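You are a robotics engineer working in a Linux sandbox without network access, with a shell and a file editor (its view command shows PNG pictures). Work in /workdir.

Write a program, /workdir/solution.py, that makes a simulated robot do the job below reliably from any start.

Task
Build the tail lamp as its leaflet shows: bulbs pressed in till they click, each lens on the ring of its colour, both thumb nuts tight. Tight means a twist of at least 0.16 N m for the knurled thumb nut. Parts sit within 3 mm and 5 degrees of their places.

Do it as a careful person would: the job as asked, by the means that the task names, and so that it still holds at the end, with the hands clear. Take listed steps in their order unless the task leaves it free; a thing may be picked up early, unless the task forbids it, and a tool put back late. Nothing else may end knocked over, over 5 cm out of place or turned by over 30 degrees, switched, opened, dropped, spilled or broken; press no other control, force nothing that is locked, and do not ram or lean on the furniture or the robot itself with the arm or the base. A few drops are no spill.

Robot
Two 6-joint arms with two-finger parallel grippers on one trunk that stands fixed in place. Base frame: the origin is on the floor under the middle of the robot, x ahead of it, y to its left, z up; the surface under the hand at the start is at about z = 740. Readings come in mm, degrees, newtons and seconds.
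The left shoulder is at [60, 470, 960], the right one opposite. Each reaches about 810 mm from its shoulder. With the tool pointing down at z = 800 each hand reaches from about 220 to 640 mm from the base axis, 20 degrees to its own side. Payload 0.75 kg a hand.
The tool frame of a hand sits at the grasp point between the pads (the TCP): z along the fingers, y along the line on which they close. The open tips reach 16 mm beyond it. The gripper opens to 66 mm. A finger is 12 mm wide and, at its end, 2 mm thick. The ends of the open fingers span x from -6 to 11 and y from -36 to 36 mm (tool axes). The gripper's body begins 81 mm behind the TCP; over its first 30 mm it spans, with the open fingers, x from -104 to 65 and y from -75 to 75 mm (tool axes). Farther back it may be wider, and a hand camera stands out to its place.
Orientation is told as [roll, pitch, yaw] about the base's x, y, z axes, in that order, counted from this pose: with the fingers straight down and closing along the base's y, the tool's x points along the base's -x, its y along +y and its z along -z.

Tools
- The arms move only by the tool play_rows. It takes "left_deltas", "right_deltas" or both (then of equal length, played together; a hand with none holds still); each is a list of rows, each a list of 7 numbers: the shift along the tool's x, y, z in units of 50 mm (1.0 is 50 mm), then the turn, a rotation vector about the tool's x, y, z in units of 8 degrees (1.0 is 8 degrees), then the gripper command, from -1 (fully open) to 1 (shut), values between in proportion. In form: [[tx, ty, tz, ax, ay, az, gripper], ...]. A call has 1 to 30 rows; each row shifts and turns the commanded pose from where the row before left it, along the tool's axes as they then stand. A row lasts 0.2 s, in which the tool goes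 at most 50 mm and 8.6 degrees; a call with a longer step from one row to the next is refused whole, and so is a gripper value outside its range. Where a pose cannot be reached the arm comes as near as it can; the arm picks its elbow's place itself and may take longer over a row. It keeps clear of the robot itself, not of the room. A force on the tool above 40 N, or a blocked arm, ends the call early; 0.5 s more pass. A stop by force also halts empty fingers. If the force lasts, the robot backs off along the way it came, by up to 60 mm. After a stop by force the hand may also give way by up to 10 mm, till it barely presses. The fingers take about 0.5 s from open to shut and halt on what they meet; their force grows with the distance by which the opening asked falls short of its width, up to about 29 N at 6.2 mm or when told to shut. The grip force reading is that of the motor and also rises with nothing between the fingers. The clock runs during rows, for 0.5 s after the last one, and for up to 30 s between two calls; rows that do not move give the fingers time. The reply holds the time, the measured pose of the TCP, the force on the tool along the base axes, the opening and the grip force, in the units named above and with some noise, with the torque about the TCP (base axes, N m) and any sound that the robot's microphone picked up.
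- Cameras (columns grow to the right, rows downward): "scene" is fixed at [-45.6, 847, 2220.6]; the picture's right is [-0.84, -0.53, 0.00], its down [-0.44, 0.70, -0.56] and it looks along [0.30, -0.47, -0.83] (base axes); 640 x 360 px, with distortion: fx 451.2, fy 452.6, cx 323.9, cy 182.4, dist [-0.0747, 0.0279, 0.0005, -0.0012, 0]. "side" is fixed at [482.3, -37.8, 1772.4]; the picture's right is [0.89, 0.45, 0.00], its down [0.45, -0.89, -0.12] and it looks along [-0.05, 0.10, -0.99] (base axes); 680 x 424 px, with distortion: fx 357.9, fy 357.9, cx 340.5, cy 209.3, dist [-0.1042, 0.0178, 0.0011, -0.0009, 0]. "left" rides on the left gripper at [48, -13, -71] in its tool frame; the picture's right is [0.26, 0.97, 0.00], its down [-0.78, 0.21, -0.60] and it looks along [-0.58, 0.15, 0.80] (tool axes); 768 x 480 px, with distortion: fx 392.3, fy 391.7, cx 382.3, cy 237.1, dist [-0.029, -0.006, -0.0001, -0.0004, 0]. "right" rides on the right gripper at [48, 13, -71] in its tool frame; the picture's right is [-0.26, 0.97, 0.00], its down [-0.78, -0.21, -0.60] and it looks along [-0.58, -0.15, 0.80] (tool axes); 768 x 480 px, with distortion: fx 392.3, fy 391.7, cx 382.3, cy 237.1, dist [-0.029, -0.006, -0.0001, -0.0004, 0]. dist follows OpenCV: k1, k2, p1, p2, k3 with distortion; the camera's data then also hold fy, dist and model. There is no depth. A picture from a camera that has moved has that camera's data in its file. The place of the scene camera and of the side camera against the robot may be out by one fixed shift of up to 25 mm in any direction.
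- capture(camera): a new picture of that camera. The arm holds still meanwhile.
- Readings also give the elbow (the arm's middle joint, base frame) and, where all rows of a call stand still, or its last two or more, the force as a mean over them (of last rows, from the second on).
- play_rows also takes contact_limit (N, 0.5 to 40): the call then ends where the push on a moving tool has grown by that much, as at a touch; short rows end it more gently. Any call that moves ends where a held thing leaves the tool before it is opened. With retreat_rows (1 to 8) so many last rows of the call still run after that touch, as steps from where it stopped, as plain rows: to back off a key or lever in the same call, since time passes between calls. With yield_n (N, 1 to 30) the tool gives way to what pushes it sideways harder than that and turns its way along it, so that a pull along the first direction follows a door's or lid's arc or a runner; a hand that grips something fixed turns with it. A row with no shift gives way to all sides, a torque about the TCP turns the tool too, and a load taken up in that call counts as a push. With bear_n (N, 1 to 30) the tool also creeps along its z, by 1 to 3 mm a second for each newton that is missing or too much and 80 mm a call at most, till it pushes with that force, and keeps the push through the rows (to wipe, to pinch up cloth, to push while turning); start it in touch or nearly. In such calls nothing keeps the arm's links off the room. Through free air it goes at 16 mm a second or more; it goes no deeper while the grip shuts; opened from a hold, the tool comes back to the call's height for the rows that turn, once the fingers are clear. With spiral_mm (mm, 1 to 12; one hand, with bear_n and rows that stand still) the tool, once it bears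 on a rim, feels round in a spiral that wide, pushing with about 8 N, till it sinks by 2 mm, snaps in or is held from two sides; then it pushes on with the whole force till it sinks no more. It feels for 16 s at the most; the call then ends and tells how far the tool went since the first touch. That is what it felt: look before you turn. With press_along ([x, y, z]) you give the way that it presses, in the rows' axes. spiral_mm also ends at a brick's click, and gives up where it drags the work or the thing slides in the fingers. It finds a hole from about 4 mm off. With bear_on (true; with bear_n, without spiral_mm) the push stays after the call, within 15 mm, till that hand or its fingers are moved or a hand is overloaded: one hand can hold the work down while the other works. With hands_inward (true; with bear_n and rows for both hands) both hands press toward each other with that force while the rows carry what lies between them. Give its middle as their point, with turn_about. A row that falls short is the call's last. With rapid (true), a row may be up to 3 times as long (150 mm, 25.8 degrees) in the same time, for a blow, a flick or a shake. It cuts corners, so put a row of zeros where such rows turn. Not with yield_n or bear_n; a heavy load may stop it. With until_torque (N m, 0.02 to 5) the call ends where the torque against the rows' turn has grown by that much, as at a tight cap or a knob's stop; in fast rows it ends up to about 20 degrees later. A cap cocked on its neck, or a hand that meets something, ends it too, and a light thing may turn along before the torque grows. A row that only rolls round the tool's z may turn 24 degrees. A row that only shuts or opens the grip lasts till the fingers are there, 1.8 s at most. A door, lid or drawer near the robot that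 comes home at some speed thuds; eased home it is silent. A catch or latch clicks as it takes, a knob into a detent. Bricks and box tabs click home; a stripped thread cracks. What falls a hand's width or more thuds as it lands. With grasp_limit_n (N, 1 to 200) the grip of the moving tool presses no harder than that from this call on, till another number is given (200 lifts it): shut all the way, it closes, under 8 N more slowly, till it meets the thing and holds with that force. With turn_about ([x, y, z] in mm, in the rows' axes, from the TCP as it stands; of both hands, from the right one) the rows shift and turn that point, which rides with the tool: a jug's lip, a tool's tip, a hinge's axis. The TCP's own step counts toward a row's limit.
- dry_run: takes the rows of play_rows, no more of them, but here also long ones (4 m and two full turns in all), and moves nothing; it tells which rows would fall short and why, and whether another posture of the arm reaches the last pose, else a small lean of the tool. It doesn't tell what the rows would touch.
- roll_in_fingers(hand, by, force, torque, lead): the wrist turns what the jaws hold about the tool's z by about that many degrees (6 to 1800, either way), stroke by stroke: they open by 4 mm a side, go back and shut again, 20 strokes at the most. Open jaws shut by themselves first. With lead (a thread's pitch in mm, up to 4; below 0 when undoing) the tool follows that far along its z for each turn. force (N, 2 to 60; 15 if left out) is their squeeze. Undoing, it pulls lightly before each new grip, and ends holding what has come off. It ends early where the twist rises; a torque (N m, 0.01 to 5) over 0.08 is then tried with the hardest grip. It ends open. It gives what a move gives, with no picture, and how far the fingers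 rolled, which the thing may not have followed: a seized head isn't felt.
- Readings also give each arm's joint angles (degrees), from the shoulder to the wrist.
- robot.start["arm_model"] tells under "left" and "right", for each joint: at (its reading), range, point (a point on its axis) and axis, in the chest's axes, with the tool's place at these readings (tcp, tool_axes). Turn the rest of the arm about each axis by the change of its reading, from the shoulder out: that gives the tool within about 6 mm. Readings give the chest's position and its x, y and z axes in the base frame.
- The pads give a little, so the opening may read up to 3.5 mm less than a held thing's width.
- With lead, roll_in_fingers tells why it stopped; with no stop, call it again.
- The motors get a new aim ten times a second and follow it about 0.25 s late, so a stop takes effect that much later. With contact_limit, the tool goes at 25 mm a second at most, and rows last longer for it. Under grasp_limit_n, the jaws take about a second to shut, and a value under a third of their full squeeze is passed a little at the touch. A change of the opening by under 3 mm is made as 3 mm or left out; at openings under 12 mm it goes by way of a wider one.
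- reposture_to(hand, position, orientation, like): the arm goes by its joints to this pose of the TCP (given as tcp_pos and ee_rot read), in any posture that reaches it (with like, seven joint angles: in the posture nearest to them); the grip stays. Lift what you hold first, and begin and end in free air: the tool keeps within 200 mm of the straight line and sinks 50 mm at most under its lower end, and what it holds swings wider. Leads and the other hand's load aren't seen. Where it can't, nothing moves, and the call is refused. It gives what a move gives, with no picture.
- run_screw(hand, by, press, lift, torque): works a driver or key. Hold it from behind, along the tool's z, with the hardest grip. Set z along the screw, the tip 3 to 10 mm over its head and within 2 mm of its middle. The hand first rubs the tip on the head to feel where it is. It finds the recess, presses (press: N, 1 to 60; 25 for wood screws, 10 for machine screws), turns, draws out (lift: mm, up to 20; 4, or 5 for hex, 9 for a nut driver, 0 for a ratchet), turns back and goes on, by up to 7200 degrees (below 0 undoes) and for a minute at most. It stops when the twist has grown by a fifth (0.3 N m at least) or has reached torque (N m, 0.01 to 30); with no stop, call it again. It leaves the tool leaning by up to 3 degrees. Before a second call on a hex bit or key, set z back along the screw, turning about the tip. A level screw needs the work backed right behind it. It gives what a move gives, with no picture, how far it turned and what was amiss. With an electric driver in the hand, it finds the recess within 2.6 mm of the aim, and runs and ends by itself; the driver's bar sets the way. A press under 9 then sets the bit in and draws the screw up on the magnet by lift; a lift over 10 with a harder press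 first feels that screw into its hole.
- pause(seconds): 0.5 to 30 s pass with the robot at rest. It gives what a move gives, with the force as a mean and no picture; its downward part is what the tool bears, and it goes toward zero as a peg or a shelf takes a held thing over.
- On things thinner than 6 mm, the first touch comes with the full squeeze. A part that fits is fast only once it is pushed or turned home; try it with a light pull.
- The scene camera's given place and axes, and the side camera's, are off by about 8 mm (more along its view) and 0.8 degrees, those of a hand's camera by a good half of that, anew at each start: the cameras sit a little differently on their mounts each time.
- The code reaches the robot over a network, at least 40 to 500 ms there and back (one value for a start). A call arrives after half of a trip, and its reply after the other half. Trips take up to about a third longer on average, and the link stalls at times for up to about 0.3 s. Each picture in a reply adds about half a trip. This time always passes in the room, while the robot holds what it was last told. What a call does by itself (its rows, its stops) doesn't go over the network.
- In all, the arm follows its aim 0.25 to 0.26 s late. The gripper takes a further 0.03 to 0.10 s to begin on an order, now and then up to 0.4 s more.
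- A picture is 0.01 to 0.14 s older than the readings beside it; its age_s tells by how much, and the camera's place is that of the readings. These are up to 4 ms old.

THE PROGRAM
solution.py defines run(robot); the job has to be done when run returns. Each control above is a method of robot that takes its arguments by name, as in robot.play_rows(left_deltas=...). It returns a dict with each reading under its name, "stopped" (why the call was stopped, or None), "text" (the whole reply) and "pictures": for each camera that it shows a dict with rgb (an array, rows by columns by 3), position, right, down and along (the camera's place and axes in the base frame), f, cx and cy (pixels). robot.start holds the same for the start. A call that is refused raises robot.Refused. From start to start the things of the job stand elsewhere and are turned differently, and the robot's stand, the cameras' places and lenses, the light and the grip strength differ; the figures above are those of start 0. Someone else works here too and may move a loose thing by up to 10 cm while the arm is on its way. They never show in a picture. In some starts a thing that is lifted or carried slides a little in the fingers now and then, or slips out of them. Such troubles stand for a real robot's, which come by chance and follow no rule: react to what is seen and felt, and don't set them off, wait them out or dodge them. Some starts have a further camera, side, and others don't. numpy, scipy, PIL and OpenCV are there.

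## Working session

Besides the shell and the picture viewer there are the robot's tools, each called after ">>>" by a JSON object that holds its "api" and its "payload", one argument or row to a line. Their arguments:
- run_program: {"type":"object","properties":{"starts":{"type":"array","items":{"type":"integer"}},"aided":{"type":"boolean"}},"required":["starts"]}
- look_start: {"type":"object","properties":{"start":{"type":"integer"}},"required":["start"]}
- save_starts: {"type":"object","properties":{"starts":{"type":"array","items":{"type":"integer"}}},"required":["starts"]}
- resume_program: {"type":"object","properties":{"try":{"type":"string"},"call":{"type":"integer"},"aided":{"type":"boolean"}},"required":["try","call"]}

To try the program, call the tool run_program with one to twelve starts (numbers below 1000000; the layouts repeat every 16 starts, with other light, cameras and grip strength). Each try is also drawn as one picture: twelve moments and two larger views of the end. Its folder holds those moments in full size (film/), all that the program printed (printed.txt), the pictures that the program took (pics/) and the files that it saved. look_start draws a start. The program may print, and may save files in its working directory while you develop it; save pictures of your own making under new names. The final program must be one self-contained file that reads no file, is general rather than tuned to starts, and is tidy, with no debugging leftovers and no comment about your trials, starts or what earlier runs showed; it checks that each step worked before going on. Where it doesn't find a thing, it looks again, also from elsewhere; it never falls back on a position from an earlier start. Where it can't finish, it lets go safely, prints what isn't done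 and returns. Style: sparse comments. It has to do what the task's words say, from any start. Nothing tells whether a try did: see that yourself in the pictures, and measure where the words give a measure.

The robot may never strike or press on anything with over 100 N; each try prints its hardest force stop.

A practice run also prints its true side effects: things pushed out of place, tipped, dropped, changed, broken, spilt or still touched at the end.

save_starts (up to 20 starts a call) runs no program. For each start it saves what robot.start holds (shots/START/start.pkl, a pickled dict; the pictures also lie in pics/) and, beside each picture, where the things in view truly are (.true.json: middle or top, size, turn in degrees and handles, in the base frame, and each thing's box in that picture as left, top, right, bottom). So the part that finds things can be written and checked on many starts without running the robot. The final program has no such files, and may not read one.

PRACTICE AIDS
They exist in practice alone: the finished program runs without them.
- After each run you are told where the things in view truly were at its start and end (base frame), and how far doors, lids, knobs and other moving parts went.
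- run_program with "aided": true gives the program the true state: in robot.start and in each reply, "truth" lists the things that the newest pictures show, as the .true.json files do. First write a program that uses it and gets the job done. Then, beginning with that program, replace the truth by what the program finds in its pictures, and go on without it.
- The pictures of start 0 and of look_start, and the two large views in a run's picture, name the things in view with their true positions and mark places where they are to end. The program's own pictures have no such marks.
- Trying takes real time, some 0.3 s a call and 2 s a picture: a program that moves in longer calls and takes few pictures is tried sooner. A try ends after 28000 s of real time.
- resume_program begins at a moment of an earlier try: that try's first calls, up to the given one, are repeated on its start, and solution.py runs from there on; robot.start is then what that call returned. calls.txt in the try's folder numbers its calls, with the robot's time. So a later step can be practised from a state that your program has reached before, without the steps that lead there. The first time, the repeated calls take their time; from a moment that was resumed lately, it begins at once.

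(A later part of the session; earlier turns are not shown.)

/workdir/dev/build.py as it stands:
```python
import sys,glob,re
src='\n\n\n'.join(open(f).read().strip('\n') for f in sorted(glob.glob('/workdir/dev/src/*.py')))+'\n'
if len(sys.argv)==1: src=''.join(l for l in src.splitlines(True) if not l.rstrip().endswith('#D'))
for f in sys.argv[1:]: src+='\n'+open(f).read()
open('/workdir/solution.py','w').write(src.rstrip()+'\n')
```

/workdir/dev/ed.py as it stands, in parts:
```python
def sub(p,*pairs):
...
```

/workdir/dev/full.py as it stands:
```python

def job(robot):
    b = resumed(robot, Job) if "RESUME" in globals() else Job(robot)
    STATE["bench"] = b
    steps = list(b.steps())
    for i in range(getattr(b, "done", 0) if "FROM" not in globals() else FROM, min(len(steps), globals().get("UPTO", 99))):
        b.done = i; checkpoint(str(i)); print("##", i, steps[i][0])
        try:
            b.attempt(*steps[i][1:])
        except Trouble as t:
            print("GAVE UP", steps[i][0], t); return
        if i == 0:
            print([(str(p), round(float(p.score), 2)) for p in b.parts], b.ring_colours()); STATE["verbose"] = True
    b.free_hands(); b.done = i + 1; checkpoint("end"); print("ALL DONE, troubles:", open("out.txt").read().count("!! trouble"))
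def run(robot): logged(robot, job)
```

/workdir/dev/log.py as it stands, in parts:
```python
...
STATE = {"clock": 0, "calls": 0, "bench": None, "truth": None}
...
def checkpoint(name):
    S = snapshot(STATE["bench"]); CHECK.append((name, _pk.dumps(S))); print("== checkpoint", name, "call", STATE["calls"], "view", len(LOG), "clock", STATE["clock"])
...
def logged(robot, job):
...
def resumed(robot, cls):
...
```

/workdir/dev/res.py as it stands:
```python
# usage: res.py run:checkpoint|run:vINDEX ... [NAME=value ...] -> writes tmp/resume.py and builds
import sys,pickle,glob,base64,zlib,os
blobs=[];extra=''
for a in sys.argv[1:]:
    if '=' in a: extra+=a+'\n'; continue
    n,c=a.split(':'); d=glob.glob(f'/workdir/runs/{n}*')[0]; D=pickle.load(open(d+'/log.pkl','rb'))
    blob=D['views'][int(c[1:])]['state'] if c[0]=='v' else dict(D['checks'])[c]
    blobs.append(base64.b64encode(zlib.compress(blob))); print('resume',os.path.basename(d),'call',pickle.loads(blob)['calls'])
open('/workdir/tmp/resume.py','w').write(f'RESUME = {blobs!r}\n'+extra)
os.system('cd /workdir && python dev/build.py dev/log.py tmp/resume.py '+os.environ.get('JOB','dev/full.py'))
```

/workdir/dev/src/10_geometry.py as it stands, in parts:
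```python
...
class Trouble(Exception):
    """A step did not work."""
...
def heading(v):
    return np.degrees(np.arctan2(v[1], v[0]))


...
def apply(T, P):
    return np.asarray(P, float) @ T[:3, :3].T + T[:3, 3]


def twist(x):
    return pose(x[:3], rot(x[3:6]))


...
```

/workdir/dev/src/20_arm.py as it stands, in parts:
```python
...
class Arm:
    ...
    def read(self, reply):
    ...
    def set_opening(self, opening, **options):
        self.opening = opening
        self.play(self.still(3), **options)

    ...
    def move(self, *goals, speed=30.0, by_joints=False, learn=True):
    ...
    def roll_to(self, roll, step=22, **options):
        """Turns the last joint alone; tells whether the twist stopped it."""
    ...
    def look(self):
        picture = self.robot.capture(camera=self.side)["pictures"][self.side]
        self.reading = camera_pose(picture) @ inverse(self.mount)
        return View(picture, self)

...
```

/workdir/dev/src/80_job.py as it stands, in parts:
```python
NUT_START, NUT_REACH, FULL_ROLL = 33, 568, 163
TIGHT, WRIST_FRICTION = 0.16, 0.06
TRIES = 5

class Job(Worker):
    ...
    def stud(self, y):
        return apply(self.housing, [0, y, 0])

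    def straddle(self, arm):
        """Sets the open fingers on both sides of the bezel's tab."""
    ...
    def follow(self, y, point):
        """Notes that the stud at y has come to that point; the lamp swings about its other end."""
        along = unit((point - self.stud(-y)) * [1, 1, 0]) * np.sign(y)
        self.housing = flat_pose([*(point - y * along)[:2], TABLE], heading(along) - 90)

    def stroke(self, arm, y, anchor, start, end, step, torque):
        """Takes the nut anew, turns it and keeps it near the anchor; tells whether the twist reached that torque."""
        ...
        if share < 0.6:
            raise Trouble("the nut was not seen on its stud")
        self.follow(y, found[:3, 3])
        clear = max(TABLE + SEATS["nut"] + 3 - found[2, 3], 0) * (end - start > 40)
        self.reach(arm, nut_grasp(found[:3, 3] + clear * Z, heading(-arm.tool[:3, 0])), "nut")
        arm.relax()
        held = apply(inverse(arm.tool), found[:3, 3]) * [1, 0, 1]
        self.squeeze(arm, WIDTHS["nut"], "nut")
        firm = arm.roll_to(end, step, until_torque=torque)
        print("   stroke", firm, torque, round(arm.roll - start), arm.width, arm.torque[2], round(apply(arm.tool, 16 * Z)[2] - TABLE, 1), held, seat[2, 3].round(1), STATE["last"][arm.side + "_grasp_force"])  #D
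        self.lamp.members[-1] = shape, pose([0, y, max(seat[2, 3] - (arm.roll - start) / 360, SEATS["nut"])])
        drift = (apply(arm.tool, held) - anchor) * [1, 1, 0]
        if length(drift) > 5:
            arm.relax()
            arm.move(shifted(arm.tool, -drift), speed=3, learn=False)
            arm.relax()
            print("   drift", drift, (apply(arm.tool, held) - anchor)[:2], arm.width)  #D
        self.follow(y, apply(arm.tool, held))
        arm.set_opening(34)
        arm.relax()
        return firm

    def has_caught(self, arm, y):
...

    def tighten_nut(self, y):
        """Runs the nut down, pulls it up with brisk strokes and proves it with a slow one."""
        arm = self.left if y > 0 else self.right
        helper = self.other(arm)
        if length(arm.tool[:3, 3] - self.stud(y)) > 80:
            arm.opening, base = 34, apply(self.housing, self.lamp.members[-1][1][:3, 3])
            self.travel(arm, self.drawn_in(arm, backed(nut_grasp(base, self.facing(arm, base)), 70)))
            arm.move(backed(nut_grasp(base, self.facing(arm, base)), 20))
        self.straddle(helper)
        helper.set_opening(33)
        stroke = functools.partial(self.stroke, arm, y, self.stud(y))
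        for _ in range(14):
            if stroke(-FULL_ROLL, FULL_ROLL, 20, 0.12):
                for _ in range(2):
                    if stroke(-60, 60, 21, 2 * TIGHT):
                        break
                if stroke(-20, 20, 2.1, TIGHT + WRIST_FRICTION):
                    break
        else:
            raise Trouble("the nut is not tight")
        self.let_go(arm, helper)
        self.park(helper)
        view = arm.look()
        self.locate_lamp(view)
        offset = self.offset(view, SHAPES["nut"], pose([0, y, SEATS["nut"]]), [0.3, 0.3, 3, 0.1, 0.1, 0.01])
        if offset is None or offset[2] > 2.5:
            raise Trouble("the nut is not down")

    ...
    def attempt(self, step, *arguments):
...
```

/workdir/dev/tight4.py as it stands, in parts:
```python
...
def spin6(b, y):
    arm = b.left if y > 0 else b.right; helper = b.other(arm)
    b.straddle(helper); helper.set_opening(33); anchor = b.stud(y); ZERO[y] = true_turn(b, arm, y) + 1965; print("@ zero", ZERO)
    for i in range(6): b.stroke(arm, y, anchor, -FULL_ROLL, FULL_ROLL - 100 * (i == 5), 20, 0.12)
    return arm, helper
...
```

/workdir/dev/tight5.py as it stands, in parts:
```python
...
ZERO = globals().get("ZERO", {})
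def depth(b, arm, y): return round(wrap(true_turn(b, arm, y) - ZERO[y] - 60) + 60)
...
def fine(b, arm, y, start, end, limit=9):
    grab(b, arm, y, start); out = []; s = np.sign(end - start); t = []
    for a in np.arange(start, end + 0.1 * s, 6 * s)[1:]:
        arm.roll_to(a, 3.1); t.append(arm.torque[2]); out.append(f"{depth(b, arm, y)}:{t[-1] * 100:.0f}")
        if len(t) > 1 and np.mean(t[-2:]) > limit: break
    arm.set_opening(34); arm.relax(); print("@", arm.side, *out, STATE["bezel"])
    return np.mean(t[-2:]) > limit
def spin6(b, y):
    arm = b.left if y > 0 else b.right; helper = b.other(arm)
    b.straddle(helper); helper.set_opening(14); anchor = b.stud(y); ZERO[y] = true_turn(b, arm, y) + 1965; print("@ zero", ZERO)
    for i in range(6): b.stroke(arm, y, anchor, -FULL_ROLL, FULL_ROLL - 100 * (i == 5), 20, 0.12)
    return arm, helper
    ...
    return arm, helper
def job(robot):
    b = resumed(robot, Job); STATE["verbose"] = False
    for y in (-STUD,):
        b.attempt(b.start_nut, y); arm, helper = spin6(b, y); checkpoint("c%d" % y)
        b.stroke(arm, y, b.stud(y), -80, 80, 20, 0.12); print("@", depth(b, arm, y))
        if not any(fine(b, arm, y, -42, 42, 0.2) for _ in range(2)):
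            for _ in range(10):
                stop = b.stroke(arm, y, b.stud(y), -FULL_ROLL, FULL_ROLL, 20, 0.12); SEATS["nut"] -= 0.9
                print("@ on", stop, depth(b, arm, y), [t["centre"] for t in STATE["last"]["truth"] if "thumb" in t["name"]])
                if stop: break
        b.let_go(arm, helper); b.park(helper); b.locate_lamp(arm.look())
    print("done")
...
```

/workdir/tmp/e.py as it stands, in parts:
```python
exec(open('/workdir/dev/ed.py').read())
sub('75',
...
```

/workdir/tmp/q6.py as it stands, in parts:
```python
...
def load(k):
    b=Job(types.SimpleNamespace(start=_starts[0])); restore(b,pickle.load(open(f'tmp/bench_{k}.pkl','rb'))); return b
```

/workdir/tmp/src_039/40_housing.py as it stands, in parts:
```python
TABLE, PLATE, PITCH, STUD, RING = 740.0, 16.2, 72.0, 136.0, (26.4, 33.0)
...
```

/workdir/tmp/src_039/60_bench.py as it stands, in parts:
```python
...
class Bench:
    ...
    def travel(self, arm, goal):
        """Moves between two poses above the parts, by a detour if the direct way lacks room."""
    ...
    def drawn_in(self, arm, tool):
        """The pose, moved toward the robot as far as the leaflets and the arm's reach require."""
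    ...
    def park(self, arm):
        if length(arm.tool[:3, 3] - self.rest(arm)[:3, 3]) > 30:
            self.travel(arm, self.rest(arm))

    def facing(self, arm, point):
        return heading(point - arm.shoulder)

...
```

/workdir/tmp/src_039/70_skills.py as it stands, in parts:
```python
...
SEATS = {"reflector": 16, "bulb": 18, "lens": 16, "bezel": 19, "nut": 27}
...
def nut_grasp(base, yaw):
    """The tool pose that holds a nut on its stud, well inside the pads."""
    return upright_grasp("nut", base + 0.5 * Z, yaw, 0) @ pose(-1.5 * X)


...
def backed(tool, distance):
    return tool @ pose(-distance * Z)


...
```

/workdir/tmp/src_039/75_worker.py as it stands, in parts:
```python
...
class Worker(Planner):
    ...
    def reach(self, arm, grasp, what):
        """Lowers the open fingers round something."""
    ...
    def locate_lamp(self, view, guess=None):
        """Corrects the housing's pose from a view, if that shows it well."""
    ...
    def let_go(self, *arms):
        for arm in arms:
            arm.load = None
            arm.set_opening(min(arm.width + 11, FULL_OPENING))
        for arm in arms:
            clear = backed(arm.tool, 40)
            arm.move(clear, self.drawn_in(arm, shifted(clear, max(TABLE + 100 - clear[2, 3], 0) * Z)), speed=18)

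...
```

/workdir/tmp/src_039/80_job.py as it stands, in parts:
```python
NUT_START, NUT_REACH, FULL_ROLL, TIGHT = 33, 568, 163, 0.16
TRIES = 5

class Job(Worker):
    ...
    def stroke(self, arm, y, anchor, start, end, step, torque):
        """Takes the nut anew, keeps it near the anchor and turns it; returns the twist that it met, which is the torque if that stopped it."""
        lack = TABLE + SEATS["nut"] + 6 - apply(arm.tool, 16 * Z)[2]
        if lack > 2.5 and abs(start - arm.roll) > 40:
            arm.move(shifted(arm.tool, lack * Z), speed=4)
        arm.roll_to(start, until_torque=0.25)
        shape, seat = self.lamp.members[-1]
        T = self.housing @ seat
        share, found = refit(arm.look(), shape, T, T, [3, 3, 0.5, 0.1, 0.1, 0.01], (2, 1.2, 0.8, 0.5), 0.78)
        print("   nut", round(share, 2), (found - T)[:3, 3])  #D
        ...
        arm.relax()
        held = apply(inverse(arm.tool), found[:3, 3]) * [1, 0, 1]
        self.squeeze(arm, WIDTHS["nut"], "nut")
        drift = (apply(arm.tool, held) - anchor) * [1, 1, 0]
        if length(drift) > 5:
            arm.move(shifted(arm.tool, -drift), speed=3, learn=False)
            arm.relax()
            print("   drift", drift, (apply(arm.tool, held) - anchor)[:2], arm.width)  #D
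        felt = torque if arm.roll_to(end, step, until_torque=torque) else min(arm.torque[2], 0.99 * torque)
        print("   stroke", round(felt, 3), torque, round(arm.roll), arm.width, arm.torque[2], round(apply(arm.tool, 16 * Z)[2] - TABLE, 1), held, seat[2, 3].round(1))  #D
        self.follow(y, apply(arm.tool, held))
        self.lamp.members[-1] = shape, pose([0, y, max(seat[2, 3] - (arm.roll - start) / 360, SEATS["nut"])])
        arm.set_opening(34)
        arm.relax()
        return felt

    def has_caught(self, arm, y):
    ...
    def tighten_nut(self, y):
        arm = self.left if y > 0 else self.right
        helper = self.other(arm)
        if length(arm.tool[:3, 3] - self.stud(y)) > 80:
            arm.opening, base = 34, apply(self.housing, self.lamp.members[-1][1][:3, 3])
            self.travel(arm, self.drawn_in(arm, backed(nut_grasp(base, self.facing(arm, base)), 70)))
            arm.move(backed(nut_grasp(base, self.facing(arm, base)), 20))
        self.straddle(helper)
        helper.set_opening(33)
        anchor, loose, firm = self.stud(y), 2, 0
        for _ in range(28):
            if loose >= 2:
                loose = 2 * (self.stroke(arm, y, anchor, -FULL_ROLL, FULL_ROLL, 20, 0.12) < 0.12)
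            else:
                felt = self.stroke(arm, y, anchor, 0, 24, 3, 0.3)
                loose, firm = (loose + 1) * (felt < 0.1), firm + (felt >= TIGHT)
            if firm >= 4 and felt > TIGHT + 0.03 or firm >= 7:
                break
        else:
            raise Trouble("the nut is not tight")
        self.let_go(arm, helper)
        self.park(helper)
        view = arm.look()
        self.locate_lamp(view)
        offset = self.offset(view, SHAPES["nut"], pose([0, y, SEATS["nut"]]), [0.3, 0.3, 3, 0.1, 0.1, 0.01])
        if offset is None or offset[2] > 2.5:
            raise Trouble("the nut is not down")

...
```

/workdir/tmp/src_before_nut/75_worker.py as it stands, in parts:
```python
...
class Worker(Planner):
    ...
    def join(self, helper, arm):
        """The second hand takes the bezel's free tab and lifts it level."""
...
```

>>> {"api": "resume_program", "payload": {
  "try": "044_start95",
  "call": 75,
  "aided": true
}}

```text
start 95: the program ran to its end; ended at 280 s after 127 calls; force stops 0; side effects: none; picture: runs/046_start95/film.png
truly, at the start (base frame, mm): tail lamp housing middle [408.0, -24.0, 757.0], turned -93.0 degrees; lamp reflector middle [356.0, 198.0, 750.0], turned 29.0 degrees; orange lens middle [396.0, -227.0, 765.0], turned -91.0 degrees; lamp reflector middle [446.0, 275.0, 750.0], turned 101.0 degrees; red lens middle [296.0, -303.0, 765.0], turned 152.0 degrees; lamp reflector middle [546.0, 212.0, 750.0], turned -122.0 degrees; white lens middle [416.0, -366.0, 765.0], turned -33.0 degrees; chrome bezel middle [530.0, -40.0, 752.0], turned -93.0 degrees; wedge bulb middle [448.0, 191.0, 750.0], turned -169.0 degrees; wedge bulb middle [261.0, 145.0, 750.0], turned -136.0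 degrees; wedge bulb middle [290.0, 295.0, 750.0], turned -158.0 degrees; knurled thumb nut middle [285.0, -60.0, 747.0], turned -115.0 degrees; knurled thumb nut middle [324.0, -230.0, 747.0], turned -156.0 degrees; kit box leaflet middle [641.0, -416.0, 873.0], turned 87.0 degrees; dirty filter middle [403.0, -549.0, 762.0], turned -90.0 degrees
truly, at the end (base frame, mm): tail lamp housing middle [438.0, -24.0, 757.0], turned -113.0 degrees; lamp reflector middle [356.0, 198.0, 750.0], turned 29.0 degrees; orange lens middle [396.0, -227.0, 765.0], turned -91.0 degrees; lamp reflector middle [446.0, 275.0, 750.0], turned 101.0 degrees; red lens middle [296.0, -303.0, 765.0], turned 152.0 degrees; lamp reflector middle [546.0, 212.0, 750.0], turned -122.0 degrees; white lens middle [416.0, -366.0, 765.0], turned -33.0 degrees; chrome bezel middle [536.0, -43.0, 752.0], turned -103.0 degrees; wedge bulb middle [448.0, 191.0, 750.0], turned -169.0 degrees; wedge bulb middle [261.0, 145.0, 750.0], turned -136.0 degrees; wedge bulb middle [290.0, 295.0, 750.0], turned -158.0 degrees; knurled thumb nut middle [285.0, -60.0, 747.0], turned -115.0 degrees; knurled thumb nut middle [391.0, -152.0, 774.0], turned 180.0 degrees; kit box leaflet middle [641.0, -416.0, 873.0], turned 87.0 degrees; dirty filter middle [403.0, -549.0, 762.0], turned -90.0 degrees; tail lamp leaflet middle [752.0, 69.0, 873.0], turned -105.0 degrees
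truly, parts that move: blue kit box left lid wing turns from 90 (shut) to 0 (open) degrees: 0 at the start, 0 to 0 on the way, 0 at the end
   refit [0.18, 0.6, 0.58, 0.52]   lamp 0.6 [-0.86  2.37  0.55 -0.02 -0.01 -1.7 ]
done
calls 202 pictures 25 clock 279.8 real 195 cpu 3
```

```bash
cd /workdir; grep "^@\|==\|!!\|Error\|Trouble\|heard\|caught\|   stroke" runs/046_start95/out.txt | cut -c1-250
```

```text
   caught 0.5936217791350306 [array([-0.55, -0.22]), array([-0.56, -0.11])]
@ zero {-136.0: 1839}
   stroke False 0.12 326 21.8 -0.04 34.4 [ 3.42 -0.   18.04] 32.5 33.0
   stroke False 0.12 326 22.1 0.02 33.3 [ 3.36  0.   17.83] 31.6 33.2
   stroke False 0.12 326 22.1 0.04 32.8 [ 2.46 -0.   18.69] 30.7 33.5
   stroke False 0.12 326 21.6 -0.01 32.8 [ 2.29 -0.   19.39] 29.8 33.0
   stroke False 0.12 326 21.6 0.01 33.2 [ 3.31  0.   20.33] 28.9 32.9
   stroke False 0.12 226 21.6 0.03 34.0 [ 1.62  0.   21.94] 28.0 33.7
== checkpoint c-136 call 167 view 15 clock 242.9
   stroke True 0.12 147 21.8 -0.11 33.3 [ 2.99  0.   21.58] 27.3 33.0
@ 16
@ right 18:17 21:20 23:19 26:21 28:17 28:30 (752.0, 0, [748.0, 756.0])
```

```bash
cd /workdir && python - <<'E'
s=open('dev/tight4.py').read()
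s=s[:s.index('def job(robot)')].replace("b.straddle(helper); helper.set_opening(33); anchor","hold(b, helper, -y); anchor")+'''def hold(b, arm, y):
    arm.opening, base = 40, apply(b.housing, [0, y, 20 if y < 0 else 27])
    b.travel(arm, b.drawn_in(arm, backed(nut_grasp(base, b.facing(arm, base)), 70))); b.locate_lamp(arm.look())
    base = apply(b.housing, [0, y, 20 if y < 0 else 27]); yaw = heading(b.housing[:3, 0]) + 90 * np.sign(-y)
    arm.move(backed(nut_grasp(base, yaw), 30)); b.reach(arm, nut_grasp(base, yaw), "stud"); arm.set_opening(0); print("@ hold", arm.width)
def job(robot):
    b = resumed(robot, Job); STATE["verbose"] = False
    for y in (STUD, -STUD):
        b.attempt(b.start_nut, y); arm, helper = spin6(b, y); checkpoint("c%d" % y)
        any(fine(b, arm, y, -42, 42, 0.25) for _ in range(4))
        b.let_go(arm, helper); b.park(helper); b.locate_lamp(arm.look())
    print("done")
def run(robot): logged(robot, job)
'''
open('dev/tight5.py','w').write(s)
E
JOB=dev/tight5.py python dev/res.py 044_start95:1
```

```text
resume 044_start95 call 75
```

>>> {"api": "resume_program", "payload": {
  "try": "044_start95",
  "call": 75,
  "aided": true
}}

```text
start 95: the program ran to its end; ended at 518 s after 348 calls; force stops 0; side effects: none; picture: runs/047_start95/film.png
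truly, at the start (base frame, mm): tail lamp housing middle [408.0, -24.0, 757.0], turned -93.0 degrees; lamp reflector middle [356.0, 198.0, 750.0], turned 29.0 degrees; orange lens middle [396.0, -227.0, 765.0], turned -91.0 degrees; lamp reflector middle [446.0, 275.0, 750.0], turned 101.0 degrees; red lens middle [296.0, -303.0, 765.0], turned 152.0 degrees; lamp reflector middle [546.0, 212.0, 750.0], turned -122.0 degrees; white lens middle [416.0, -366.0, 765.0], turned -33.0 degrees; chrome bezel middle [530.0, -40.0, 752.0], turned -93.0 degrees; wedge bulb middle [448.0, 191.0, 750.0], turned -169.0 degrees; wedge bulb middle [261.0, 145.0, 750.0], turned -136.0 degrees; wedge bulb middle [290.0, 295.0, 750.0], turned -158.0 degrees; knurled thumb nut middle [285.0, -60.0, 747.0], turned -115.0 degrees; knurled thumb nut middle [324.0, -230.0, 747.0], turned -156.0 degrees; kit box leaflet middle [641.0, -416.0, 873.0], turned 87.0 degrees; dirty filter middle [403.0, -549.0, 762.0], turned -90.0 degrees
truly, at the end (base frame, mm): tail lamp housing middle [397.0, -24.0, 757.0], turned -96.0 degrees; lamp reflector middle [356.0, 198.0, 750.0], turned 29.0 degrees; orange lens middle [396.0, -227.0, 765.0], turned -91.0 degrees; lamp reflector middle [446.0, 275.0, 750.0], turned 101.0 degrees; red lens middle [296.0, -303.0, 765.0], turned 152.0 degrees; lamp reflector middle [546.0, 212.0, 750.0], turned -122.0 degrees; white lens middle [416.0, -366.0, 765.0], turned -33.0 degrees; chrome bezel middle [530.0, -40.0, 752.0], turned -93.0 degrees; wedge bulb middle [448.0, 191.0, 750.0], turned -169.0 degrees; wedge bulb middle [261.0, 145.0, 750.0], turned -136.0 degrees; wedge bulb middle [290.0, 295.0, 750.0], turned -158.0 degrees; knurled thumb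 nut middle [418.0, 110.0, 774.0], turned -102.0 degrees; knurled thumb nut middle [391.0, -160.0, 774.0], turned -164.0 degrees; kit box leaflet middle [641.0, -416.0, 873.0], turned 87.0 degrees; dirty filter middle [403.0, -549.0, 762.0], turned -90.0 degrees; tail lamp leaflet middle [752.0, 69.0, 873.0], turned -105.0 degrees
   refit [0.52, 0.95]   lamp 0.95 [-1.6   0.12  0.27 -0.01 -0.01 -0.44]
done
calls 423 pictures 90 clock 517.8 real 662 cpu 4
```

```bash
cd /workdir; grep "^@\|==\|!!\|Error\|Trouble\|heard\|caught\|stroke True" runs/047_start95/out.txt | cut -c1-250
```

```text
   caught 2.639050407897896 [array([-2.37,  1.15]), array([-1.3 ,  0.56])]
@ hold 5.0
@ zero {136.0: 1781}
== checkpoint c136 call 173 view 15 clock 250.4
@ left -119:6 -113:2 -107:2 -101:8 -95:9 -89:4 -83:5 -77:2 -71:4 -65:5 -59:3 -53:6 -47:5 -41:5 (752.0, 0, [748.0, 756.0])
@ left -37:2 -31:2 -25:3 -19:4 -12:2 -7:3 -1:9 5:10 11:15 16:18 21:24 26:25 27:35 (752.0, 0, [748.0, 756.0])
   caught 1.1473579977884398 [array([-0.77, -0.31]), array([-1.1 , -0.31])]
@ hold 21.8
@ zero {136.0: 1781, -136.0: 1839}
== checkpoint c-136 call 348 view 60 clock 456.1
@ right -116:3 -110:0 -104:1 -97:4 -92:2 -85:-4 -80:0 -74:2 -68:0 -62:6 -56:3 -50:8 -43:0 -38:5 (752.0, 0, [748.0, 756.0])
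@ right -33:5 -27:0 -21:4 -15:1 -9:2 -3:3 3:4 8:6 14:12 19:16 23:20 28:23 29:33 (752.0, 0, [748.0, 756.0])
```

```bash
cd /workdir && cat > tmp/nt4.py <<'E'
import sys,glob,pickle,re,numpy as np,itertools
for n in sys.argv[1:]:
    d=glob.glob(f'runs/{n}*')[0]; D=pickle.load(open(d+'/log.pkl','rb')); V=D['views']
    Z=eval([l for l in open(d+'/out.txt') if l.startswith('@ zero')][-1][7:])
    for y in Z:
        side='left' if y>0 else 'right'; S=[]
        for v in V:
            if v['side']!=side: continue
            T=v['truth'] or []; h=[t for t in T if 'housing' in t['name']]; nn=[t for t in T if 'thumb' in t['name']]
            if not(h and nn): continue
            p=v['housing']@[0,y,0,1]; k=min(nn,key=lambda t:np.linalg.norm(np.subtract(t['centre'],p[:3])))
            bz=[t for t in T if 'bezel' in t['name']]
            if np.linalg.norm(np.subtract(k['centre'],p[:3])[:2])<15 and k['centre'][2]<800: S.append((int((h[0]['yaw']-k['yaw']-Z[y]+180)%360-180),f"{k['centre'][2]-700:.0f}/{k['foot_top_z'][0]-700:.0f} h{h[0]['centre'][2]-700:.0f}/{h[0]['foot_top_z'][1]-700:.0f}"+(f" b{bz[0]['centre'][2]-700:.0f}/{bz[0]['foot_top_z'][1]-700:.0f}" if bz and bz[0]['centre'][2]>760 else '')))
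        print(d[5:8],side,'; '.join(f"{k}: {g[0][0]}..{g[-1][0]}" for k,g in ((k,list(g)) for k,g in itertools.groupby(S,key=lambda s:s[1]))))
E
python tmp/nt4.py 045 047
```

```text
045 left 80/72 h57/74 b63/67: -165..-165; 79/72 h57/74 b63/67: 162..162; 78/71 h57/74 b63/67: 125..125; 77/70 h57/74 b63/67: 87..87; 76/69 h57/74 b63/67: 54..54; 75/68 h57/74 b63/67: 19..19; 75/67 h57/74 b63/67: -115..15; 74/67 h57/74 b63/67: 21..51; 74/67 h57/74 b63/68: 51..51; 74/67 h57/74 b63/67: 57..57; 75/68 h58/75 b64/68: 62..114; 74/67 h57/74 b63/68: 114..72; 74/67 h57/74 b63/67: 72..93
045 right 92/84 h57/74 b63/68: 26..26; 80/72 h57/74 b63/68: -165..-165; 79/72 h57/74 b63/68: 161..161; 78/71 h57/74 b63/68: 124..124; 77/70 h57/74 b63/68: 89..89; 76/69 h57/74 b63/68: 53..53; 75/68 h57/74 b63/68: 17..17; 75/67 h57/74 b63/67: -117..5; 74/67 h57/74 b63/67: 10..116
047 left 91/84 h57/74: 12..12; 80/72 h57/74: -166..-165; 79/72 h57/74: 148..148; 78/71 h57/74: 114..114; 77/70 h57/74: 79..79; 76/69 h57/74: 43..43; 75/68 h57/74: 10..10; 75/67 h57/74: -123..-41; 75/67 h57/75: -37..5; 74/67 h57/75: 11..27; 74/67 h57/74: 27..27
047 right 91/84 h57/74: 25..25; 80/72 h57/74: -165..-165; 79/72 h57/74: 159..159; 78/71 h57/74: 123..123; 77/70 h57/74: 85..85; 76/69 h57/74: 49..49; 75/68 h57/74: 15..15; 75/67 h57/74: -120..-50; 75/67 h57/75: -43..-43; 75/67 h57/74: -38..-3; 74/67 h57/74: 3..23; 75/67 h57/75: 28..29; 74/67 h57/74: 29..29
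```

```bash
cd /workdir && cp tmp/src_039/80_job.py dev/src/80_job.py && python - <<'E'
exec(open('dev/ed.py').read())
sub('80',
'''"""Takes the nut anew, keeps it near the anchor and turns it; returns the twist that it met, which is the torque if that stopped it."""''',
'''"""Takes the nut anew, keeps it near the anchor and turns it; tells whether the twist reached that torque."""''',
('        felt = torque if arm.roll_to','        self.follow(y, apply(arm.tool, held))'),
'''        firm = arm.roll_to(end, step, until_torque=torque)
        print("   stroke", firm, round(torque, 2), round(arm.roll - start), arm.width, arm.torque[2], round(apply(arm.tool, 16 * Z)[2] - TABLE, 1), held, seat[2, 3].round(1), STATE["last"][arm.side + "_grasp_force"])  #D
''',
'        return felt\n','        return firm\n',
('        anchor, loose, firm = self.stud(y), 2, 0','        else:\n            raise Trouble("the nut is not tight")'),
'''        stroke = functools.partial(self.stroke, arm, y, self.stud(y))
        while self.lamp.members[-1][1][2, 3] > SEATS["nut"] and not stroke(-FULL_ROLL, FULL_ROLL, 20, 0.12):
            pass
        for reserve in np.clip(0.1 - 0.02 * np.arange(14), 0, None):
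            if stroke(0, 24, 2.1, float(TIGHT + WRIST_FRICTION + reserve)):
                break
            stroke(0, 22, 23.5, 3 * TIGHT)
''',
'NUT_START, NUT_REACH, FULL_ROLL, TIGHT = 33, 568, 163, 0.16\n','NUT_START, NUT_REACH, FULL_ROLL = 33, 568, 163\nTIGHT, WRIST_FRICTION = 0.16, 0.06\n',
'''    def tighten_nut(self, y):
''','''    def tighten_nut(self, y):
        """Runs the nut down, then pulls it up with brisk strokes until a slow one meets enough twist."""
''')
s=open('dev/tight5.py').read()
s=s[:s.index('def job(robot)')]+'''def job(robot):
    b = resumed(robot, Job); STATE["verbose"] = False
    y, arm = STUD, b.left; anchor = b.stud(y); ZERO[y] = 1781
    b.stroke(arm, y, anchor, -80, 80, 20, 0.12); out = [depth(b, arm, y)]
    for _ in range(12):
        out.append((b.stroke(arm, y, anchor, 0, 22, 23.5, 0.48), depth(b, arm, y))); print("@", out[-1])
    print("@", out)
def run(robot): logged(robot, job)
'''
open('dev/tight6.py','w').write(s)
E
JOB=dev/tight6.py python dev/res.py 047_start95:c136; grep -v "grasp error\|   nut \|refit" runs/044_start129/out.txt | sed -n '/## 12/,$p' | grep -B5 -m2 "^!!" | cut -c1-120
```

```text
resume 047_start95 call 173
   drift [10.94 12.34  0.  ] [ 9.9  12.16] 18.6
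  view 121 c615 l stroke tighten_nut
   width 21.9 [0.34 0.1  0.23]
   stroke False 0.32 120 18.1 0.06 33.3 [ 2.26 -0.   22.89] 27.0 31.1
   [626] play_rows stopped: stopped in row 1 (left hand): the held thing left the tool; the commanded pose is now the me
!! trouble: the left arm was stopped: stopped in row 1 (left hand): the held thing left the tool; the commanded pose is 
--
   stroke True 0.12 6 21.6 -0.16 33.3 [ 1.31  0.   22.13] 27.0 30.9
  view 125 c660 l stroke tighten_nut
   width 21.6 [-0.8   0.53  0.05]
   stroke False 0.32 120 18.1 0.22 33.2 [ 2.36  0.   22.13] 27.0 31.0
   [668] play_rows stopped: stopped in row 1 (left hand): the held thing left the tool; the commanded pose is now the me
!! trouble: the left arm was stopped: stopped in row 1 (left hand): the held thing left the tool; the commanded pose is 
```

>>> {"api": "resume_program", "payload": {
  "try": "047_start95",
  "call": 173,
  "aided": true
}}

```text
start 95: the program ran to its end; ended at 409 s after 166 calls; force stops 0; side effects: tl housing is still touched; picture: runs/048_start95/film.png
truly, at the start (base frame, mm): tail lamp housing middle [408.0, -24.0, 757.0], turned -93.0 degrees; lamp reflector middle [356.0, 198.0, 750.0], turned 29.0 degrees; orange lens middle [396.0, -227.0, 765.0], turned -91.0 degrees; lamp reflector middle [446.0, 275.0, 750.0], turned 101.0 degrees; red lens middle [296.0, -303.0, 765.0], turned 152.0 degrees; lamp reflector middle [546.0, 212.0, 750.0], turned -122.0 degrees; white lens middle [416.0, -366.0, 765.0], turned -33.0 degrees; chrome bezel middle [530.0, -40.0, 752.0], turned -93.0 degrees; wedge bulb middle [448.0, 191.0, 750.0], turned -169.0 degrees; wedge bulb middle [261.0, 145.0, 750.0], turned -136.0 degrees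; wedge bulb middle [290.0, 295.0, 750.0], turned -158.0 degrees; knurled thumb nut middle [285.0, -60.0, 747.0], turned -115.0 degrees; knurled thumb nut middle [324.0, -230.0, 747.0], turned -156.0 degrees; kit box leaflet middle [641.0, -416.0, 873.0], turned 87.0 degrees; dirty filter middle [403.0, -549.0, 762.0], turned -90.0 degrees
truly, at the end (base frame, mm): tail lamp housing middle [408.0, -19.0, 757.0], turned -95.0 degrees; lamp reflector middle [356.0, 198.0, 750.0], turned 29.0 degrees; orange lens middle [396.0, -227.0, 765.0], turned -91.0 degrees; lamp reflector middle [446.0, 275.0, 750.0], turned 101.0 degrees; red lens middle [296.0, -303.0, 765.0], turned 152.0 degrees; lamp reflector middle [546.0, 212.0, 750.0], turned -122.0 degrees; chrome bezel middle [530.0, -40.0, 752.0], turned -93.0 degrees; wedge bulb middle [448.0, 191.0, 750.0], turned -169.0 degrees; wedge bulb middle [261.0, 145.0, 750.0], turned -136.0 degrees; wedge bulb middle [290.0, 295.0, 750.0], turned -158.0 degrees; knurled thumb nut middle [427.0, 115.0, 774.0], turned -106.0 degrees; knurled thumb nut middle [324.0, -230.0, 747.0], turned -156.0 degrees; tail lamp leaflet middle [752.0, 69.0, 873.0], turned -105.0 degrees; kit box leaflet middle [641.0, -416.0, 873.0], turned 87.0 degrees; dirty filter middle [403.0, -549.0, 762.0], turned -90.0 degrees; blue kit box left lid wing middle [838.0, -248.0, 741.0], turned to 0.0 degrees (shut 90.0, open 0.0)
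truly, parts that move: blue kit box left lid wing turns from 90 (shut) to 0 (open) degrees: 0 at the start, 0 to 0 on the way, 0 at the end
@ (False, 30)
@ [30, (False, 30), (False, 30), (False, 30), (False, 30), (False, 30), (False, 30), (False, 30), (False, 30), (False, 30), (False, 30), (False, 30), (False, 30)]
calls 339 pictures 26 clock 408.9 real 270 cpu 2
```

```bash
cd /workdir; grep "^@ \[\|!!\|Error\|Trouble\|heard\|stopped" runs/048_start95/out.txt | cut -c1-250
```

```text
@ [30, (False, 30), (False, 30), (False, 30), (False, 30), (False, 30), (False, 30), (False, 30), (False, 30), (False, 30), (False, 30), (False, 30), (False, 30)]
```

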